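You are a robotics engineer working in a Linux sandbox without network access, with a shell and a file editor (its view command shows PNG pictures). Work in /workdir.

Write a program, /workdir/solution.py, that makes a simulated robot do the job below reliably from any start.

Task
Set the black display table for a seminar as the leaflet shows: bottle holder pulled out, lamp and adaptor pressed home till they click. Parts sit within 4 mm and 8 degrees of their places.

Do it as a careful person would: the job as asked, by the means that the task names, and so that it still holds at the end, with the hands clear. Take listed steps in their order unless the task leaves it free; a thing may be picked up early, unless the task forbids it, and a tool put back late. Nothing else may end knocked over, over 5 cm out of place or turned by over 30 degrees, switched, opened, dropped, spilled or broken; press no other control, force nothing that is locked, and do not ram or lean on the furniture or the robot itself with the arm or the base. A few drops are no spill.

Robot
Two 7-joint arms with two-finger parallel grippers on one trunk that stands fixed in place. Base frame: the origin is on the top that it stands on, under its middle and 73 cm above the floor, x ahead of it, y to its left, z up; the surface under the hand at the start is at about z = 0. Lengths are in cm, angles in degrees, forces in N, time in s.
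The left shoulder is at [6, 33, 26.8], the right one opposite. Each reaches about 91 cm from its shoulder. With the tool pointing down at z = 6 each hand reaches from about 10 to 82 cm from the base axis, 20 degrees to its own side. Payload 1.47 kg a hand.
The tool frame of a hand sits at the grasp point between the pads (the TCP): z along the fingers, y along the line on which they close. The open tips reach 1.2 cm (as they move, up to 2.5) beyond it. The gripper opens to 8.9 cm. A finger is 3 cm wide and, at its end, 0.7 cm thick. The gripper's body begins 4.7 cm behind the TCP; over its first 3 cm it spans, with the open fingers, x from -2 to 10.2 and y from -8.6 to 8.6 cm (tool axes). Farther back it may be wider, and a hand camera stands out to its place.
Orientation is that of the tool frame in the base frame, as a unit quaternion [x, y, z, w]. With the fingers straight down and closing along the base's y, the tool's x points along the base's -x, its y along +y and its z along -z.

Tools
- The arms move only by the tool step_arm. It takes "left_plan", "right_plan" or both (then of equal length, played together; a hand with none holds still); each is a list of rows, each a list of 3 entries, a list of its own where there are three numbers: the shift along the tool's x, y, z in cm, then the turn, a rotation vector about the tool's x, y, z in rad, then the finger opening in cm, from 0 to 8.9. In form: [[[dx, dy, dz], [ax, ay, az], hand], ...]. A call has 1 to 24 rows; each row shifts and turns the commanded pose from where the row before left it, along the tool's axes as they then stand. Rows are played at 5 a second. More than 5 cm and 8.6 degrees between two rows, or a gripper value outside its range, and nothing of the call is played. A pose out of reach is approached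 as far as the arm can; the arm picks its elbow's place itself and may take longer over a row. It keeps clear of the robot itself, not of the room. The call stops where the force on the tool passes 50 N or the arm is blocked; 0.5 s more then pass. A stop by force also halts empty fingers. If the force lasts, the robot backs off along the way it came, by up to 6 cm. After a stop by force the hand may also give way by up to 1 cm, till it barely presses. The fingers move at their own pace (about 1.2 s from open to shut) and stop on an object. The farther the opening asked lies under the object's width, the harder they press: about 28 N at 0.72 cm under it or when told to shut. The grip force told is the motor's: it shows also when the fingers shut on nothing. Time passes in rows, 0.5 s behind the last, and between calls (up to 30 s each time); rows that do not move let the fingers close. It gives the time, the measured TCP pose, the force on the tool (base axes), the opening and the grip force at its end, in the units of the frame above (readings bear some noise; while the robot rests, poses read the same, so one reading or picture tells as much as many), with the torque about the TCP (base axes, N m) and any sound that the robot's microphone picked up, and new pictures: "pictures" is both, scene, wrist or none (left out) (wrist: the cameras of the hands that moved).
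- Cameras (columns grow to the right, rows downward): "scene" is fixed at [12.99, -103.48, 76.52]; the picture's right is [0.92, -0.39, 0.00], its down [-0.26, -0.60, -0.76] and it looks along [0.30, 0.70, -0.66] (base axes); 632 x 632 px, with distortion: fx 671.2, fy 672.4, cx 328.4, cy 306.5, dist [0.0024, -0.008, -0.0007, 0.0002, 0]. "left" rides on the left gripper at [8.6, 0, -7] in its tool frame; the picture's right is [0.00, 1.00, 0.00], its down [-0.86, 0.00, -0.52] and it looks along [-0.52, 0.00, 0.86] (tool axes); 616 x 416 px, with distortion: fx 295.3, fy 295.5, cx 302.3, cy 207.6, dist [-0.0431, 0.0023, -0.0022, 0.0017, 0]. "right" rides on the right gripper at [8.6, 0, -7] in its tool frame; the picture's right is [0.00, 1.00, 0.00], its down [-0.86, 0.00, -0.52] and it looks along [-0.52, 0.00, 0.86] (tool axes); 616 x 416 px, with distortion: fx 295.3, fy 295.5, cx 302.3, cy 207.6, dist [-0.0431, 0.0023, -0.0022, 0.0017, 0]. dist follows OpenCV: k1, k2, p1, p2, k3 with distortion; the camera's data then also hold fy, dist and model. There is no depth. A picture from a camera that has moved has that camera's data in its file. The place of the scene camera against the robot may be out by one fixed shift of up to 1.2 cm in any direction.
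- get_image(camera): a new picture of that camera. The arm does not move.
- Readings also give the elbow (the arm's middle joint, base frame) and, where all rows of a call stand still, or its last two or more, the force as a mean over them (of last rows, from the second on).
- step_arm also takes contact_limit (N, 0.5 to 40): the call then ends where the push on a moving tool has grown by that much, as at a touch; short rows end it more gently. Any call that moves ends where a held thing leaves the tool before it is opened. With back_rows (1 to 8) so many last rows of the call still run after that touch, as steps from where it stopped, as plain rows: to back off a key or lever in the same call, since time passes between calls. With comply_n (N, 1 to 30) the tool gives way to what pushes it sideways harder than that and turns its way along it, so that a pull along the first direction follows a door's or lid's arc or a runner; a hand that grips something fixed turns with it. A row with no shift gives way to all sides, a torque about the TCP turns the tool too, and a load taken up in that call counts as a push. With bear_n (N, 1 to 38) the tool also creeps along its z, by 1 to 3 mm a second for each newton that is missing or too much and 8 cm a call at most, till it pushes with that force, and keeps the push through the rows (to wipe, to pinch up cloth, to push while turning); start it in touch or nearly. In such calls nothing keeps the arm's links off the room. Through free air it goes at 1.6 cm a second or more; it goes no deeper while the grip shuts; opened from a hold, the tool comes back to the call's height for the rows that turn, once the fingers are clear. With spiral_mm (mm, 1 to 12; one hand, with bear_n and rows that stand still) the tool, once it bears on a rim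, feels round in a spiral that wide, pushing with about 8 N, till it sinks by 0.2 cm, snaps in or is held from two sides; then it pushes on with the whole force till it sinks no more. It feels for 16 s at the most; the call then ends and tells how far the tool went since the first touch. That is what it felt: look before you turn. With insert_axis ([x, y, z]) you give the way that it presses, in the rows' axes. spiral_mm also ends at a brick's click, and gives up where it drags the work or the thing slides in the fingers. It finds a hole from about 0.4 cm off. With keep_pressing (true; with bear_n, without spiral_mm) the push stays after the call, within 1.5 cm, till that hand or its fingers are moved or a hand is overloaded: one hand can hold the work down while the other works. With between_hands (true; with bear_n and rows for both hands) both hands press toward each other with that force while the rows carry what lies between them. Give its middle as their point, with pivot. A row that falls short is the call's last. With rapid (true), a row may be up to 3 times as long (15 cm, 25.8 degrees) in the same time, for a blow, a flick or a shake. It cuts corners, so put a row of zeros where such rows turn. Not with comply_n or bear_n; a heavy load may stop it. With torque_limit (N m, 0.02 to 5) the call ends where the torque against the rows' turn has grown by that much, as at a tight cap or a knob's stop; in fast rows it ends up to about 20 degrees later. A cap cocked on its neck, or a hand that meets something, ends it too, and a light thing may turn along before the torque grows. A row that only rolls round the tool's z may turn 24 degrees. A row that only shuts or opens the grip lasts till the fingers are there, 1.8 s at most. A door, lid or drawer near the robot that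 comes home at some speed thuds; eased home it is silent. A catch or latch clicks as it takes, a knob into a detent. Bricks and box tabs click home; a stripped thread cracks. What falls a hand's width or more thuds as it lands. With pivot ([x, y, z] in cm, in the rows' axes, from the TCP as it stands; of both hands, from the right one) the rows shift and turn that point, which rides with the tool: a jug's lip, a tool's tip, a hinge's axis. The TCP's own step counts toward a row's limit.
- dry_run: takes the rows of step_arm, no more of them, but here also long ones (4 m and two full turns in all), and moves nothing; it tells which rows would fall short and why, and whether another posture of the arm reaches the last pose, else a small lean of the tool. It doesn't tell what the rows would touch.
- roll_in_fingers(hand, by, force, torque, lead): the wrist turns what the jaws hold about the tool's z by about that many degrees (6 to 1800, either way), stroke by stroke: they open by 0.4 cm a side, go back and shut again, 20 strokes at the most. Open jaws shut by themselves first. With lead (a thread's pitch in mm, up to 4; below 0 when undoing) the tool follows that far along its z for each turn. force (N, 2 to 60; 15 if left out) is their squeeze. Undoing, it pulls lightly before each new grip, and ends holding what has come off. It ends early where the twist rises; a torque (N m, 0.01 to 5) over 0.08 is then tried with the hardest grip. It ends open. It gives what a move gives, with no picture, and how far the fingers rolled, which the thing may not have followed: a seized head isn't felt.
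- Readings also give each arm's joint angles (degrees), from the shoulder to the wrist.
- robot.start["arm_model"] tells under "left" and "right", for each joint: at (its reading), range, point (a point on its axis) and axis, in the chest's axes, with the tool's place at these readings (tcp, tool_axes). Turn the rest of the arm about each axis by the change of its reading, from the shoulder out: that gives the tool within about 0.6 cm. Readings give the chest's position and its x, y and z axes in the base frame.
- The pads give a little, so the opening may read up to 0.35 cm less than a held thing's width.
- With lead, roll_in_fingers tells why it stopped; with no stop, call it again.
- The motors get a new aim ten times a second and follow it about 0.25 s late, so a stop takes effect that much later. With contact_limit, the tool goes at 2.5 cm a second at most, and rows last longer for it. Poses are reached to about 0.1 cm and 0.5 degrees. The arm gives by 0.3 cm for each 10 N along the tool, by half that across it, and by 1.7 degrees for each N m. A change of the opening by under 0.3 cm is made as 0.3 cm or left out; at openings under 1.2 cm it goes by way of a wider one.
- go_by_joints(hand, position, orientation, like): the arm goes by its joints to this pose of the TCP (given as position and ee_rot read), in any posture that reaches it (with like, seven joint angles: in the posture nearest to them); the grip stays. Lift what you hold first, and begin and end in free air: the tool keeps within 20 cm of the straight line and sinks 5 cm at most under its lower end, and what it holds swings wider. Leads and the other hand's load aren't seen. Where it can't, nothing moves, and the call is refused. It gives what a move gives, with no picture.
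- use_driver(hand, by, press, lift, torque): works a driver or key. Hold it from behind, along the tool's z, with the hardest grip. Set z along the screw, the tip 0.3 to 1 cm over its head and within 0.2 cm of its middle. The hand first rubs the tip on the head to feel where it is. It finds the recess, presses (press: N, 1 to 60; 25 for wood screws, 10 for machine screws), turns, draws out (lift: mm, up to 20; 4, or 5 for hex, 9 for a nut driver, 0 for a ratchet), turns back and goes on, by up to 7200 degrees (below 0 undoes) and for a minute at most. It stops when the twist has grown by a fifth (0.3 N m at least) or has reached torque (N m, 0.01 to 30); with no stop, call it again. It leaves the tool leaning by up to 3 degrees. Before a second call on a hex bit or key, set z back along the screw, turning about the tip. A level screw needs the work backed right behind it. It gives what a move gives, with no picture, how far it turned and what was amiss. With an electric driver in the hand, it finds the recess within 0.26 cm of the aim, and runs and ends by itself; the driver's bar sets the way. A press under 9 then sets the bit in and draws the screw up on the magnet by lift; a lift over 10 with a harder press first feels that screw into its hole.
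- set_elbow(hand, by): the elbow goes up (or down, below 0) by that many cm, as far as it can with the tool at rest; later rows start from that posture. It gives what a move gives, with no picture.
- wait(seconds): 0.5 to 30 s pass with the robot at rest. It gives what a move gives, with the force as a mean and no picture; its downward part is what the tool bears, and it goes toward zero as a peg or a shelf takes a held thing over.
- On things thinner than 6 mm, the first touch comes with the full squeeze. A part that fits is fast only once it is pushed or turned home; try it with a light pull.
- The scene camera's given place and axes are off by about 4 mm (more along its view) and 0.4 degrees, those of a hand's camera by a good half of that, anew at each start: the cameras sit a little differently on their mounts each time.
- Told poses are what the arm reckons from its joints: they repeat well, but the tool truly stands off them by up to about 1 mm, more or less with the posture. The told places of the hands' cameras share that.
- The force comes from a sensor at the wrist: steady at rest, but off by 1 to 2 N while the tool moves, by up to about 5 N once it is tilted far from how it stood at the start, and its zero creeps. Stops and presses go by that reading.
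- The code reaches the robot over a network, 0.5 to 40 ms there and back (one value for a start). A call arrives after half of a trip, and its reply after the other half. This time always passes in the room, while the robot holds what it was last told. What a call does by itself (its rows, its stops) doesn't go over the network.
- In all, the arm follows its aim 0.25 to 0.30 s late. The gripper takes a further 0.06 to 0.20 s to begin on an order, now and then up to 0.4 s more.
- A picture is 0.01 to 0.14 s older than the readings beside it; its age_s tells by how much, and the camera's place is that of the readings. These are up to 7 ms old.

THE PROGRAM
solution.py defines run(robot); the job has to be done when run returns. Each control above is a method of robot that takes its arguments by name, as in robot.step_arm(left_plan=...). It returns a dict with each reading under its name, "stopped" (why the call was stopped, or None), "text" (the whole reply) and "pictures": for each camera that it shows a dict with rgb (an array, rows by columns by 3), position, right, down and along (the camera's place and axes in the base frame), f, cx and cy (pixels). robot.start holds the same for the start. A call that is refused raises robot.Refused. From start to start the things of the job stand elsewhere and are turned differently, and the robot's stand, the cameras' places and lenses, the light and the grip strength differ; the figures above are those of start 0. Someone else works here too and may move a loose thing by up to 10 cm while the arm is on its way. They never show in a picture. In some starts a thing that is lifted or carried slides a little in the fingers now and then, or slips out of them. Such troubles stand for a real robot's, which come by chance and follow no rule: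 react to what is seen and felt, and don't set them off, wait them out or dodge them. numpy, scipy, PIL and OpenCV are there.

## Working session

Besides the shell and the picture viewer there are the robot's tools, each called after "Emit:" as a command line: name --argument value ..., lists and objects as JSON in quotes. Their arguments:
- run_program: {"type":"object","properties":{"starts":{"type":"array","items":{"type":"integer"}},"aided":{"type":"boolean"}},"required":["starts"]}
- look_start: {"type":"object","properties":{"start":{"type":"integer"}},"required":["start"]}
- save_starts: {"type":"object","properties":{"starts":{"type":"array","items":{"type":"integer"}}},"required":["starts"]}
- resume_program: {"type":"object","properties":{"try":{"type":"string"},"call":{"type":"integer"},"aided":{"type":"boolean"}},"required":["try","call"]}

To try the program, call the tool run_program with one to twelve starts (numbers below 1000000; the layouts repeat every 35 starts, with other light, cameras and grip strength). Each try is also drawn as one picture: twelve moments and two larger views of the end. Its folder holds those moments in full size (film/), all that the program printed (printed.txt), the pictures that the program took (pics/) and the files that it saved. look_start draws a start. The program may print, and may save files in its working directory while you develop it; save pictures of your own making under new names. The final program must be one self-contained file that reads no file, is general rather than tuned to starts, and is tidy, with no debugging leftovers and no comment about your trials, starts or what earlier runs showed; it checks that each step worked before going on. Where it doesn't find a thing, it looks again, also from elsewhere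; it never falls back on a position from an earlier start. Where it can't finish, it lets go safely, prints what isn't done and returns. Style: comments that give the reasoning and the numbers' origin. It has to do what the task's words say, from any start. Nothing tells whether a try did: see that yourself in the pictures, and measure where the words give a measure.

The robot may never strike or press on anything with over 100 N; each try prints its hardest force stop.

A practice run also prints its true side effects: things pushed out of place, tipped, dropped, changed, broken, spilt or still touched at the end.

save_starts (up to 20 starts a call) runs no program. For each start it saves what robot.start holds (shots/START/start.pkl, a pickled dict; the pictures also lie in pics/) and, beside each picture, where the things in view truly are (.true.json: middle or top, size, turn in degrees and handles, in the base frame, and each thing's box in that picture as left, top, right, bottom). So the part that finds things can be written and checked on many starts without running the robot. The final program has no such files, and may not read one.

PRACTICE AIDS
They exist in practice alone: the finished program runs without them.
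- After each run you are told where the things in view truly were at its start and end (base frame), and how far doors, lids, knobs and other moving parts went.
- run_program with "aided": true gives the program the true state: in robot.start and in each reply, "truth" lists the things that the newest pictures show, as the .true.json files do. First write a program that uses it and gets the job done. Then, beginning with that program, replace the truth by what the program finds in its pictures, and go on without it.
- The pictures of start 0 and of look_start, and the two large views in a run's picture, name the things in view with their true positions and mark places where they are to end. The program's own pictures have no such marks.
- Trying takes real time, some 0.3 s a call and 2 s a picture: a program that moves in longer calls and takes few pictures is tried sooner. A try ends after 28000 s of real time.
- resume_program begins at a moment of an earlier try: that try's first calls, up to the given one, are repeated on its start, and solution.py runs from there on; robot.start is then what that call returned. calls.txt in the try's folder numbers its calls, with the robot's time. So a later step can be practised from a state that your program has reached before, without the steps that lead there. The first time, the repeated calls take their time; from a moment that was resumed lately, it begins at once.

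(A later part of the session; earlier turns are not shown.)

View /workdir/v/a.png

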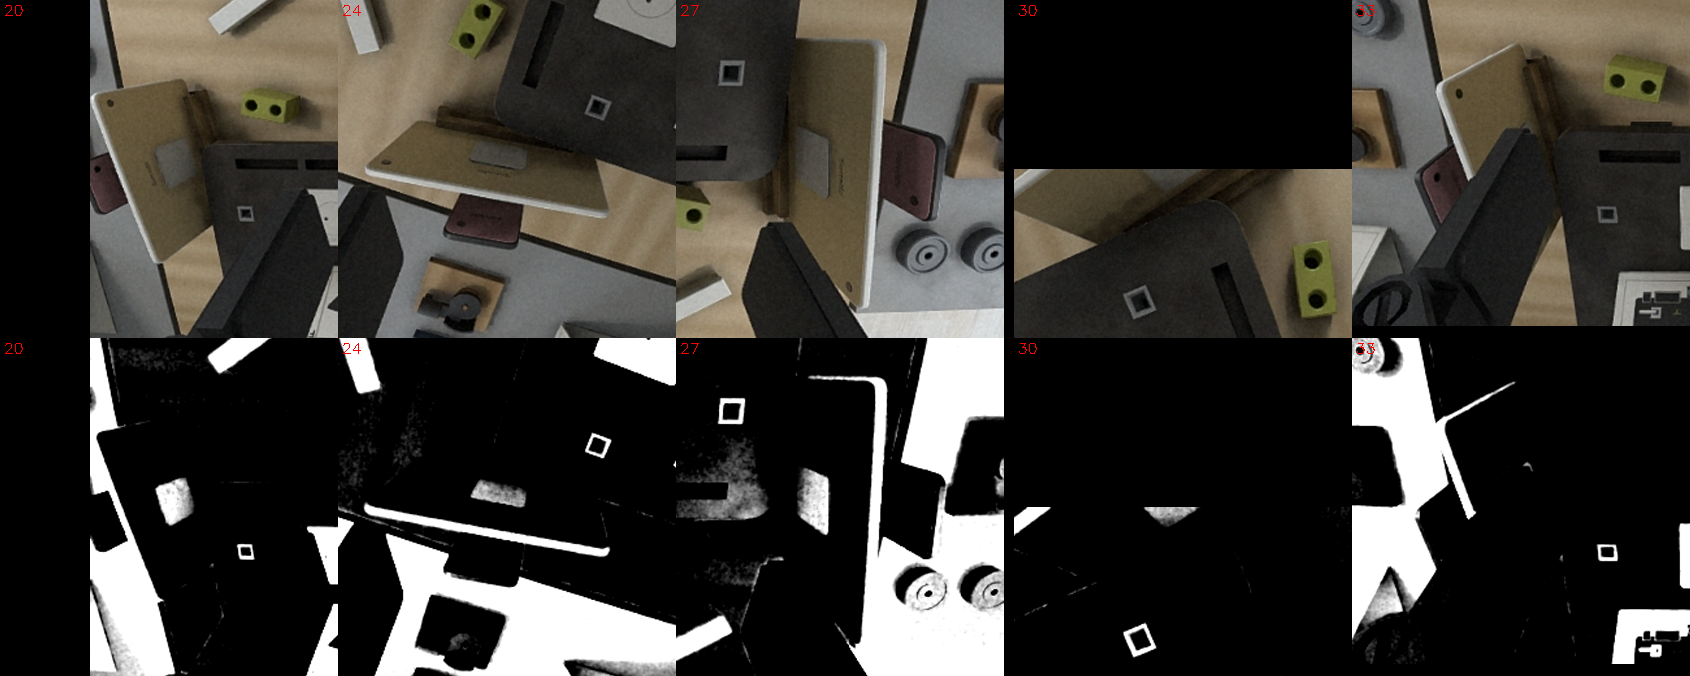

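```bash
cd /workdir; ls; wc -l src/*; ls runs | tail -20; cat src/35_fitting.py
```

```text
dev
final_v1.py
pics
runs
shots
solution.py
src
start0
v
    12 src/00_header.py
   109 src/10_geometry.py
   176 src/20_shapes.py
   173 src/30_camera.py
   164 src/35_fitting.py
   372 src/40_parts.py
   156 src/50_arm.py
   294 src/55_motion.py
   231 src/60_planning.py
   304 src/70_sight.py
   328 src/80_job.py
  2319 total
025_start307
025_start308
025_start309
025_start310
025_start311
026_start300
026_start306
026_start310
027_start315
027_start316
027_start317
027_start318
027_start325
027_start328
027_start332
027_start333
027_start335
027_start336
027_start342
027_start347
# ---------------------------------------------------------------------------
# Finding shapes in pictures, and fitting them to the edges there
# ---------------------------------------------------------------------------

# support is the share of the shape's visible lines that lie on edges of the right
# colour, and count how many points of them are visible.
Fit = collections.namedtuple("Fit", "pose support count")
Trace = collections.namedtuple("Trace", "shot points pixels across paints slopes")


def spread(x=0.0, y=0.0, z=0.0, roll=0.0, pitch=0.0, yaw=0.0):
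    """How far a pose may be off (one standard deviation), in cm and rad."""
    return np.maximum([x, y, z, *np.radians([roll, pitch, yaw])], 1e-5)


def traces(shape, pose, shots, boxes):
    """The shape's lines in each of the pictures that shows some."""
    for shot in shots:
        lines = shot.lines(shape, pose, boxes)
        if len(lines) > 3:
            points, (pixels, across) = carry(pose, lines.points), shot.draw(lines, pose)
            yield Trace(shot, points, pixels, across, lines.paints, shot.slopes(points, across))


def lever(trace, frame):
    """Pixels across each line for each cm and rad by which it moves in that frame."""
    local, slopes = carry(inverse(frame), trace.points), trace.slopes @ frame[:3, :3]
    return np.hstack([slopes, np.cross(local, slopes)])


def nearest_edges(trace, reach):
    """The offsets and weights of the edges within reach cm, or 2 pixels, of the lines."""
    pixels = np.ceil(max(2.0, reach * np.median(length(trace.slopes))))
    return trace.shot.edges(trace.pixels, trace.across, trace.paints, pixels)


def robust_step(levers, offsets, weights, moved, spreads, wider=()):
    """The least squares step onto the edges, with outliers given less and less say.
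    The scales are in pixels."""
    step = np.zeros(len(moved))
    for scale in (*wider, 3.0, 1.5, 1.0, 0.7, 0.7):
        weighted = levers.T * (weights / (1 + ((offsets - levers @ step) / scale) ** 2))
        step = np.linalg.solve(weighted @ levers + np.diag(spreads ** -2), weighted @ offsets - moved / spreads ** 2)
    return step


def best_leap(seen, frame, spreads):
    """Of many motions within the spreads, the one that puts most lines on edges.
    This keeps a fit from settling on the nearest edge when that is the wrong one."""
    motions = np.random.default_rng(0).standard_normal((1500, 6)) * np.linspace(0, 1.3, 1500)[:, None] ** 0.3
    merit, count = np.zeros(len(motions)), 0
    for trace in seen:
        shifts = (motions * spreads) @ lever(trace, frame).T
        reach = np.ceil(min(40.0, np.percentile(np.abs(shifts), 99) + 2))
        strength = step_up(trace.shot.edge_strength(trace.pixels, trace.across, trace.paints, reach)[1], 0.015, 0.15)
        blur = 1.5 + reach / 10
        strength = np.pad(cv2.GaussianBlur(strength.astype(np.float32), (31, 1), blur), ((0, 0), (1, 1)))
        columns = np.clip(np.round(2 * (shifts + reach)).astype(int) + 1, 0, strength.shape[1] - 1)
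        merit += strength[np.arange(len(strength)), columns].sum(axis=1)
        count += len(strength)
    return motions[np.argmax(merit / max(count, 1) - 0.002 * (motions ** 2).sum(axis=1))] * spreads


def fit(shape, pose, shots, boxes, spreads, frame=None, leaps=1):
    """Fit the shape to the pictures' edges, starting from pose. The spreads are in frame,
    else along the base's axes at the shape's middle. The boxes hide what is behind them."""
    frame = at(*carry(pose, shape.middle)) if frame is None else frame
    moved, start = np.zeros(6), inverse(frame) @ pose
    for stage, reach in enumerate([None] * leaps + [0.3, 0.15, 0.1]):
        here = frame @ twist(moved)
        seen = list(traces(shape, here @ start, shots, boxes))
        if not seen:
            return Fit(pose, 0.0, 0)
        pivot = at(*place_of(here) - place_of(frame)) @ frame
        if reach is None:
            moved += best_leap(seen, pivot, spreads / 2 ** stage)
        else:
            offsets, weights = np.hstack([nearest_edges(trace, reach) for trace in seen])
            levers = np.vstack([lever(trace, pivot) for trace in seen])
            step = robust_step(levers, offsets, weights, moved, spreads)
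            moved += step
    # An edge counts if it lies within a pixel and a half, or within a millimetre.
    near = np.abs(offsets - levers @ step) < np.maximum(1.5, 0.1 * length(levers[:, :3]))
    painted = np.concatenate([paint_inside(trace) for trace in seen])
    return Fit(frame @ twist(moved) @ start, float((weights * near * painted).mean()), len(weights))


def paint_inside(trace):
    """How well the colour just inside each line matches; 1 where it has no colour."""
    match = np.ones(len(trace.points))
    for paint in set(trace.paints) - {"", "light", "dark"}:
        rows = trace.paints == paint
        match[rows] = pick(trace.shot.painted(paint), (trace.pixels - 2.5 * trace.across)[rows])
    return 0.3 + 0.7 * match


def edges_alone(trace, shape, pose, boxes):
    """The lines' offsets and weights by a wide fit to the trace's picture alone."""
    found = fit(shape, pose, [trace.shot], boxes, spread(1, 1, yaw=1.5), leaps=3)
    pixels = trace.shot.project(carry(found.pose @ inverse(pose), trace.points))
    return ((pixels - trace.pixels) * trace.across).sum(axis=1), np.full(len(pixels), step_up(found.support, 0.5, 0.9))


def calibrate(shape, pose, shots, boxes):
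    """Fit the cameras' mounts and the place of a shape that stands level, together.
    Seen from all sides, an error of the one cannot pass for an error of the other."""
    cameras = list(dict.fromkeys(shot.camera for shot in shots))
    spreads = np.concatenate([spread(1, 1, yaw=2)] + [spread(0.3, 0.3, 0.3, 0.4, 0.4, 0.4)] * len(cameras))
    moved, start = np.zeros(len(spreads)), pose
    # A mount's error counts double between opposite views, and the nearest edge may then be
    # the wrong one. So the first step goes by where each picture alone shows the shape.
    for reach in (None, 0.3, 0.2, 0.15, 0.1):
        levers, edges = [], []
        for trace in traces(shape, pose, shots, boxes):
            levers.append(np.hstack([lever(trace, pose)] + [
                -lever(trace, trace.shot.pose) * (camera is trace.shot.camera) for camera in cameras]))
            edges.append(nearest_edges(trace, reach) if reach else edges_alone(trace, shape, pose, boxes))
        moved += robust_step(np.vstack(levers), *np.hstack(edges), moved, spreads, [] if reach else [30, 10, 5])
        pose = start @ twist(moved[:6])
        for camera, error in zip(cameras, moved[6:].reshape(-1, 6)):
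            camera.error = twist(error)
    return pose


def agreement(paint, points, shots, boxes):
    """How well the pictures that show each point agree that it has this colour."""
    votes, views = np.zeros(len(points)), np.zeros(len(points))
    for shot in shots:
        seen = shot.sees(points, boxes)
        if seen.any():
            votes[seen] += pick(shot.painted(paint), shot.project(points[seen]))
            views += seen
    # A place that few pictures show says little either way.
    return (votes + 0.1) / (views + 0.5)


def stencil(corners, cell):
    """Weights that give the mean inside a level outline less the mean just around it."""
    half = int(length(corners[:, :2]).max() / cell) + 5
    inside = np.zeros((2 * half + 1, 2 * half + 1), np.uint8)
    cv2.fillConvexPoly(inside, np.round((corners[:, 1::-1] / cell + half) * 16).astype(np.int32), 1, shift=4)
    around = cv2.dilate(inside, np.ones((9, 9), np.uint8)) - inside
    return inside / inside.sum() - around / around.sum()


def sightings(faces, yaws, area, level, shots, boxes):
    """The likeliest level poses, at that height and within the Box area, for a thing with
    these faces; each with its merit, 0 to 1. The pictures are laid over each other at the height of each face:
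    there alone they agree on that face's colour, and its outline is sought in that."""
    cell = max(0.25, min(np.ptp(face.corners[:, :2], axis=0).min() for face in faces) / 20)
    grid = np.stack(np.meshgrid(*(np.arange(area.low[i], area.high[i], cell) for i in (0, 1)), level,
                                indexing="ij"), axis=-1)[:, :, 0]
    merits = 0
    for face in faces:
        points = carry(area.pose, grid.reshape(-1, 3)) + face.corners[0, 2] * UP
        agreed = agreement(face.paint, points, shots, boxes).reshape(grid.shape[:2])
        merits += np.array([cv2.filter2D(agreed, -1, stencil(carry(turn("z", yaw), face.corners), cell))
                            for yaw in yaws]) / len(faces)
    merit, turned, found = merits.max(axis=0), merits.argmax(axis=0), []
    while len(found) < 4 and merit.max() > 0.25:
        best = np.unravel_index(merit.argmax(), merit.shape)
        found.append((area.pose @ flat(*grid[best][:2], yaws[turned[best]], level), merit[best]))
        merit[length(grid - grid[best]) < 2.5] = 0
    return found
```

```bash
cd /workdir; cat src/70_sight.py; cat dev/cal.py
```

```text
# ---------------------------------------------------------------------------
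# Looking
# ---------------------------------------------------------------------------

# A look at a point from distance cm, the tool turned by yaw. At a pitch of 15 degrees
# the camera looks down steeply, at -10 from 41 degrees off the vertical.
View = collections.namedtuple("View", "hands point yaw distance pitch", defaults=[15])

# Each hand looks over its side of the table and of the worktop, from four directions.
TOUR = [View(["right"], (6, -28, 6), -70, 40), View(["right"], (3, -14, 6), 180, 36),
        View(["right"], (2, -10, 6), 70, 36), View(["right"], (-8, -15, 6), 0, 38),
        View(["left"], (12, 30, 6), 70, 40), View(["left"], (3, 10, 6), 180, 36),
        View(["left"], (3, 8, 6), -70, 36), View(["left"], (-6, 22, 6), 10, 38)]
OVERVIEW = [View(HANDS, (5, -14, 9), 0, 36), View(HANDS, (3, 10, 9), 0, 36), View(HANDS, (5, -6, 9), 180, 38)]
REACH = Box((-32, -49, 0), (32, 49, 0))   # where this job's things can be, in the table's frame
STANDS = ("marker board", "device block", "adaptor rest")
SEEN, PLAIN = 0.4, 0.55   # support from which a fit counts, and from which no better one is sought


class Sight:
    """Keeps the scene's poses true to what the hands' cameras show."""

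    def __init__(self, scene):
        self.scene, self.parts, self.table = scene, scene.parts, scene.table

    def boxes(self, *without):
        """All that may hide a thing from a camera."""
        boxes = [box for part in self.parts.values() if part not in without for box in part.placed()]
        return boxes + [box.placed(arm.pose @ arm.hold) for arm in self.scene.arms
                        if arm.held and arm.held not in without for box in arm.held.boxes]

    def take(self, views, frame=np.eye(4)):
        """The pictures from those of the views that an arm can get to, or near."""
        shots = []
        for view in views:
            obstacles = self.scene.obstacles()
            arms = sorted((arm for arm in self.scene.arms if arm.hand in view.hands), key=lambda arm: arm.is_parked)
            for aside, arm in itertools.product((0, 20, -20, 40, -40), arms):
                turned = turn("z", view.yaw + aside) @ DOWN @ turn("y", view.pitch)
                found = arm.posture([viewpoint(turned, carry(frame, view.point), view.distance)], obstacles, hand_spheres(WIDE))
                with contextlib.suppress(Blocked):
                    if found:
                        self.scene.go(arm, found[0], WIDE)
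                        shots.append(arm.look())
                        break
        return shots

    # -- The first look round -----------------------------------------------

    def survey(self):
        shots = self.find_table()
        shots += self.take(TOUR, self.table.pose)
        self.table.pose = calibrate(self.table.shape, self.table.pose, shots, self.boxes(self.table))
        self.balance(shots)
        leaflet, holder = self.parts["leaflet"], self.parts["bottle holder"]
        leaflet.pose = fit(leaflet.shape, leaflet.pose, shots, [], spread(0.3, 0.5, yaw=1)).pose
        holder.pose = self.table.pose @ at(0, HOLDER_Y)
        # Tall things first, as they hide the low ones.
        names = ("tablet", "phone", "bottle", "first marker", "second marker", "lamp post",
                 "pen block", "lamp head", "adaptor")
        missing = [self.parts[name] for name in names if not self.locate(self.parts[name], shots)]
        self.search(missing, shots=shots)
        if self.parts["adaptor rest"].pose is None:
            self.locate(self.parts["adaptor rest"], shots)

    def find_table(self):
        """Find the table and the leaflet on it from high up, clear of whatever stands there."""
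        def best_fit(part, poses, spreads):
            fits = [fit(part.shape, pose, shots, [], spreads, leaps=3) for pose in poses]
            return max((found for found in fits if found.support > SEEN and found.count > 40),
                       key=lambda found: found.support, default=None)

        leaflet, shots = self.parts["leaflet"], []
        for wide in (22, 8, 36):
            shots += self.take([View(["left"], (26, wide, 6), 0, 50, 18), View(["right"], (26, -wide, 6), 0, 50, 18)])
            seen = sightings(self.table.shape.faces, range(-15, 16, 3), Box((0, -75, 0), (60, 55, 0)), 0, shots, [])
            table = best_fit(self.table, [pose for pose, _ in seen], spread(0.8, 0.8, yaw=1.5))
            # The leaflet stands somewhere behind the socket.
            sheet = table and best_fit(leaflet, [table.pose @ at(x, y) for x in (16, 19, 22) for y in range(-9, 10, 3)],
                                       spread(1, 1.5, yaw=5))
            if sheet:
                self.table.pose, leaflet.pose = table.pose, sheet.pose
                return shots
        raise Trouble("the table with its leaflet is not to be seen")

    def balance(self, shots):
        """Take each camera's colour cast out by the white socket plate."""
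        plate = carry(self.table.pose @ at(*SOCKET), [(x, y, TOP + 0.3) for x in (-3.2, 3.2) for y in range(-3, 4)])
        boxes = self.boxes(self.table)
        for arm in self.scene.arms:
            whites = [colour for shot in shots if shot.camera is arm.camera
                      for colour in pick(shot.smooth, shot.project(plate))[shot.sees(plate, boxes)]]
            if whites:
                arm.camera.gain = 200 / np.median(whites, axis=0)

    # -- Finding a part wherever it is ---------------------------------------

    def guesses(self, part, stance, shots, fallen):
        """Poses that the part may have in this stance, each with its merit."""
        upright = stance is part.stances[0]
        outline = np.vstack([face.corners for face in stance.faces]) * [1, 1, 0]
        # The outline is tried in turns that move its ends by 0.6 cm.
        yaws = np.arange(0, min(180, 360 / len(part.alike)) if upright else 360, np.degrees(0.6 / length(outline).max()))
        # A square face does not tell to which side of it the rest of a lying part is.
        middle = outline.mean(axis=0)
        sides = [at(*middle) @ turn("z", yaw) @ at(*-middle) @ stance.turned
                 for yaw in ([0] if upright else range(0, 360, 90 if np.ptp(outline, axis=0).max() < 8 else 180))]
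        floors = part.floors if upright else (0, TOP, *[STAND] * part.is_thin)
        for floor in floors if fallen or not part.is_thin else [STAND]:
            for pose, merit in sightings(stance.faces, yaws, REACH.placed(self.table.pose), floor + stance.level,
                                         shots, self.boxes(part)):
                yield from ((pose @ side, merit) for side in sides)
        if upright and fallen and (seat := self.scene.seats[part.name]).base.pose is not None:
            yield from ((pose, 0.7) for pose in [seat.rest, seat.leaned(0)][:1 + seat.leans])
        if upright and part.stand is not None:
            yield part.stand, 0.7
        if upright and part.name == "lamp post":
            # It is thin and grey, and easily missed; but it shares a board with the markers.
            yield from ((board @ at(*COLLARS[0], STAND + stance.level - board[2, 3]), 0.7) for board in self.boards())

    def has_room(self, part, pose):
        """Only in its own seat or in a stand can a part be sunk into another thing."""
        if part.name in self.scene.seats and self.scene.seats[part.name].is_near(pose):
            return True
        stands = [self.parts[name] for name in STANDS if part.name not in STANDS]
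        return Obstacles([WORKTOP, *self.boxes(part, *stands)]).clearances(moved_spheres(pose, part.spheres)).min() > -0.4

    def contacts(self, part, pose):
        """How high over the part's lowest point other things come near enough to hold it."""
        spheres = moved_spheres(pose, part.spheres)
        near = self.scene.obstacles(part).clearances(spheres).min(axis=1) < 0.6
        return (spheres[:, 2] - spheres[:, 2].min())[near]

    def fit_fallen(self, part, level, shots, boxes):
        """The level fit, or a tilted one that is better: by little if something props it up,
        else by far. None if the part would float."""
        tilted = fit(part.shape, level.pose, shots, boxes, spread(0.5, 0.5, 0.7, 6, 6, 4), leaps=3) if level.support < 0.9 else level
        # The pictures tell height poorly, but nothing sinks into the surfaces.
        sunk = -self.scene.obstacles().clearances(moved_spheres(tilted.pose, part.spheres))[:, :2].min()
        tilted = tilted._replace(pose=raised(tilted.pose, sunk * (0 < sunk < 0.6)))
        props = self.contacts(part, tilted.pose)
        if len(props) and tilted.support > level.support + (0.06 if props.max() > 0.8 else 0.25):
            return tilted
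        return level if len(self.contacts(part, level.pose)) else None

    def locate(self, part, shots, fallen=False):
        """Find the part in these pictures. Unless it may have fallen, it is taken
        to stand if so it plainly can."""
        part.pose, part.shots, boxes, fits = None, shots, self.boxes(part), []
        # One picture shows an outline of two to three times the part's length; more than that is asked.
        enough = 3.5 * length(part.boxes[0].high - part.boxes[0].low) / part.shape.spacing
        for stance in part.stances:
            for pose, merit in self.guesses(part, stance, shots, fallen):
                found = fit(part.shape, pose, shots, boxes, spread(0.5, 0.5, yaw=5))
                if fallen:
                    found = self.fit_fallen(part, found, shots, boxes)
                # Pale edges lie about everywhere, so a lying part has to show plainly.
                shows = found and found.support > (SEEN if found.pose[2, 2] > 0.99 else PLAIN) and found.count > enough
                if shows and self.has_room(part, found.pose) and not part.is_mirage(found.pose):
                    fits.append((found.support * merit, found))
            if not fallen and any(found.support > PLAIN for _, found in fits):
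                break
        if fits:
            # Of the fits at the likeliest place, the one that explains the most edges.
            likeliest = max(fits, key=lambda both: both[0])[1].pose
            part.pose = max((found for _, found in fits if gap(found.pose, likeliest)[0] < 2.5),
                            key=lambda found: (found.support - 0.35) * found.count).pose
        return bool(fits)

    def missing(self, shots, parts):
        """Those of the parts that these pictures should show in their places, and do not."""
        fits = [(part, fit(part.shape, part.pose, shots, self.boxes(part), spread(0.3, 0.3, yaw=3)))
                for part in parts if part.pose is not None]
        return [part for part, found in fits if found.count > 60 and found.support < 0.25]

    def search(self, parts, shots=(), fallen=False):
        """Look for the parts from more and more sides: where they were, then all over."""
        shots, rounds = list(shots), [TOUR[:4], TOUR[4:]]
        rounds += [[view._replace(yaw=view.yaw + 50, pitch=5) for view in views] for views in rounds]
        for part in parts:
            if part.pose is not None:
                x, y, _ = place_of(inverse(self.table.pose) @ part.pose)
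                rounds.insert(0, [View(HANDS, (x, y, 4), yaw, 36, 5) for yaw in (0, 90, 180, 270)])
                part.pose, part.lost = None, part.pose
        for views in rounds:
            if parts:
                shots += self.take(views, self.table.pose)
                # What moved one part may have moved others.
                parts = parts + self.missing(shots, self.scene.loose)
                for part in parts:
                    part.pose = None
                parts = [part for part in parts if not self.locate(part, shots, fallen)]
        if parts:
            raise Trouble(f"the {parts[0].name} is not to be seen")
        self.place_stands()
        for part in self.scene.loose:
            if part.tell and part.shots and part.pose is not None:
                self.tell_ends(part)

    def tell_ends(self, part):
        """Settle which way round the part is, with looks from its sides if need be."""
        def weigh(shots):
            return np.array([sum(part.tell(part.pose @ flip, shot, self.boxes(part)) for shot in shots) for flip in flips])

        flips = [flip for flip in part.flips if flip is part.flips[0] or (
            self.has_room(part, part.pose @ flip) and any(part.likeness(part.pose @ flip, stance) > 0.7 for stance in part.stances))]
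        heading = yaw_of(part.pose @ inverse(part.stance.turned))
        views = [View(HANDS, place_of(part.pose), heading + yaw, distance, pitch) for yaw, distance, pitch in
                 [(90, 36, -5), (-90, 36, -5), (90, 32, -20), (-90, 32, -20), (0, 32, -20), (180, 32, -20)]]
        # A part that falls or topples tends to leave its foot where it was.
        evidence = weigh(part.shots) - [part.strayed(part.pose @ flip) for flip in flips]
        while views and (evidence > evidence.max() - 1.4).sum() > 1:
            evidence = evidence + weigh(self.take([views.pop(0)]))
        part.turn_by(flips[evidence.argmax()])
        part.shots = []

    def place_stands(self):
        """The wooden stands are placed by what stands in them, while all of that does."""
        tablet, phone, post, adaptor = (self.parts[name] for name in ("tablet", "phone", "lamp post", "adaptor"))
        if tablet.stands_at(STAND) and phone.stands_at(STAND):
            x, y, _ = place_of(tablet.pose + phone.pose) / 2
            self.parts["device block"].pose = flat(x, y, yaw_of(tablet.pose), 1.5)
        if post.stands_at(STAND) and (boards := self.boards()):
            self.parts["marker board"].pose = min(boards, key=lambda board: gap(board, post.pose)[0])
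        if adaptor.stands_at(REST):
            self.parts["adaptor rest"].pose = flat(*place_of(adaptor.pose)[:2], yaw_of(adaptor.pose), 1.25)

    def boards(self):
        """The two ways in which the marker board may lie under both markers."""
        markers = self.parts["first marker"], self.parts["second marker"]
        if not all(marker.stands_at(STAND) for marker in markers):
            return []
        one, two = (place_of(marker.pose) for marker in markers)
        row = flat(*(one + two)[:2] / 2, np.degrees(np.arctan2(*(two - one)[1::-1])), 1.8)
        return [row @ turn("z", yaw) @ at(*-np.mean(COLLARS[1:], axis=0)) for yaw in (0, 180)]

    # -- Close looks --------------------------------------------------------

    def check(self, part, arm):
        """Refit a resting part from where the hand is. Gives False if it is seen to be gone."""
        found = fit(part.shape, part.pose, [arm.look()], self.boxes(part),
                    spread(0 if part.is_end_on(arm.pose) else 0.25, 0.25, yaw=3), level_frame(part.pose))
        if found.support > SEEN and found.count > 15:
            part.pose = found.pose
        return found.support > SEEN or found.count <= 15

    def confirm(self, seat, arm):
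        """Whether the part that the arm has just left rests in its seat. Failing a good
        view from where the hand is, it looks from across; a device shows both ends only so."""
        part, shots = seat.part, [] if seat.leans and seat.part.is_end_on(arm.pose) else [arm.look()]
        # Only a hole can hold a part aslant.
        spreads = (spread(0.3, 0.05, 0.05, roll=3, yaw=0.3) if seat.leans else
                   spread(0.15, 0.15, 0.05, 1.5, 1.5, 2) if seat.depth else spread(0.3, 0.3, yaw=3))
        foot = level_frame(part.pose @ at(0, 0, part.boxes[0].low[2] + seat.depth / 2))
        across = yaw_of(part.pose) % 180 - 90
        for yaw in (None, across, across + 180):
            if yaw is not None:
                shots += self.take([View(HANDS, place_of(part.pose), yaw, 30)])
            found = fit(part.shape, part.pose, shots, self.boxes(part), spreads, foot, leaps=2)
            if found.support > SEEN and found.count > 15:
                part.pose = at(*-self.drift(seat, shots)) @ found.pose
                return True
        return False

    def fit_held(self, arm, shot, spreads, leaps=0, slid=0.0):
        """Fit the held part. The pads keep it centred and square between them."""
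        # The frame lies in the pads' plane, its z as far up as that allows.
        x, _, z = arm.pose[2, :3]
        frame = arm.pose @ turn("y", np.degrees(np.arctan2(x, z)))
        pose = raised(arm.pose @ arm.hold, -slid * frame[2, 2], frame[:3, 2])
        return fit(arm.held.shape, pose, [shot], self.boxes(arm.held), spreads, frame, leaps)

    def settle_hold(self, arm):
        """See where along the pads the part is, while it still rests at a known height."""
        found = self.fit_held(arm, arm.look(), spread(0 if arm.held.is_end_on(arm.pose) else 0.1, 0.02))
        if found.support > SEEN and found.count > 15:
            arm.hold = inverse(arm.pose) @ found.pose

    def in_hand(self, arm, shot):
        """See whether the part has slid down in the fingers. One picture tells depth
        poorly, so that is believed only where it fits clearly better."""
        firm = self.fit_held(arm, shot, spread(0.02, 0.02, 0.02))
        slid = max((self.fit_held(arm, shot, spread(0.05, 0.02, 0.4, pitch=1), 2, down) for down in (0, 0.8, 1.6, 2.4)),
                   key=lambda found: found.support * (found.count > 15))
        if slid.support > max(SEEN, firm.support + 0.08) and slid.count > 15:
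            arm.hold = inverse(arm.pose) @ slid.pose

    def aim(self, arm, seat):
        """Refit the held part, and give the shift to be added to its way into the seat.
        A device, seen edge-on, would only be misjudged."""
        shot = arm.look()
        if not seat.leans:
            self.in_hand(arm, shot)
        return self.drift(seat, [shot])

    def drift(self, seat, shots):
        """How far the seat lies in these pictures from where it is thought to be:
        the hand stands up to 1 mm off its reading, and its camera with it."""
        guide = self.table if seat.base.name == "lamp post" else seat.base
        place = place_of(seat.pose)
        found = fit(guide.shape, guide.pose, shots, self.boxes(guide), spread(0.1, 0.1, yaw=0.1), at(*place))
        if found.support > SEEN and found.count > 15:
            return carry(found.pose @ inverse(guide.pose), place) - place
        return np.zeros(3)
"""cal.py part nparts extra : redo the first calibration of recorded runs, with extra mount errors"""
from nd import *
import re
old=open('/tmp/35_old.py').read(); i=old.index('def calibrate'); exec(old[i:old.index('def agreement')].replace('def calibrate','def calibrate_old'),S.__dict__)
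runs=[d for d in sorted(glob.glob('/workdir/runs/0*')) if glob.glob(d+'/notes.pkl') and int(d.split('/')[-1][:3])>=17]
runs=list({d.split('start')[-1]:d for d in runs}.values())
extra=float(sys.argv[3]); rng=np.random.default_rng(int(sys.argv[1]))
for d in runs[int(sys.argv[1])::int(sys.argv[2])]:
    try:
        R=Run(d); hs=[t for c in R.C if isinstance(c[2],dict) for t in c[2].get('truth') or [] if t['name']=='display table bottle holder']
        h=hs[0]['centre']; T=S.flat(h[0]-5.8,h[1]-18.35,0); n0=int([l for l in open(d+'/log.txt') if ' locate ' in l][0].split()[0])
    except Exception as e: continue
    for a in R.sc.arms: a.camera.error=np.eye(4); a.camera.gain=None
    shots=[R.shot(k) for k in R.pics if k<=n0]; off={a.camera:S.twist(rng.standard_normal(6)*extra*np.r_[.22,.22,.22,np.radians([.25]*3)]) for a in R.sc.arms}
    for s in shots: s.told=s.told@off[s.camera]
    R.si.take=lambda *a,q=[shots[:2],[],[]]:q.pop(0)
    try: R.si.find_table()
    except S.Trouble as e: print(d[-12:],e); continue
    P0=R.sc.table.pose; out=[d[-12:],'first',S.place_of(P0)[:2]-S.place_of(T)[:2]]; tb=R.sc.table
    for f in (S.calibrate_old,S.calibrate):
        for a in R.sc.arms: a.camera.error=np.eye(4)
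        t0=time.time(); P=f(tb.shape,P0,shots,R.si.boxes(tb)); t0=time.time()-t0
        F=[S.fit(tb.shape,P,[s],R.si.boxes(tb),S.spread(.02,.02,yaw=.02),leaps=0) for s in shots]
        out+=['|',S.place_of(P)[:2]-S.place_of(T)[:2],'yaw %.2f'%S.yaw_of(P),'min %.2f'%min(x.support for x in F if x.count>100)]
    out+=[np.r_[S.place_of(off[a.camera]@a.camera.error),np.degrees(S.rotation_vector(off[a.camera]@a.camera.error))] for a in R.sc.arms]*(extra==0)
    print(*out,'%.1fs'%t0,flush=True)
```

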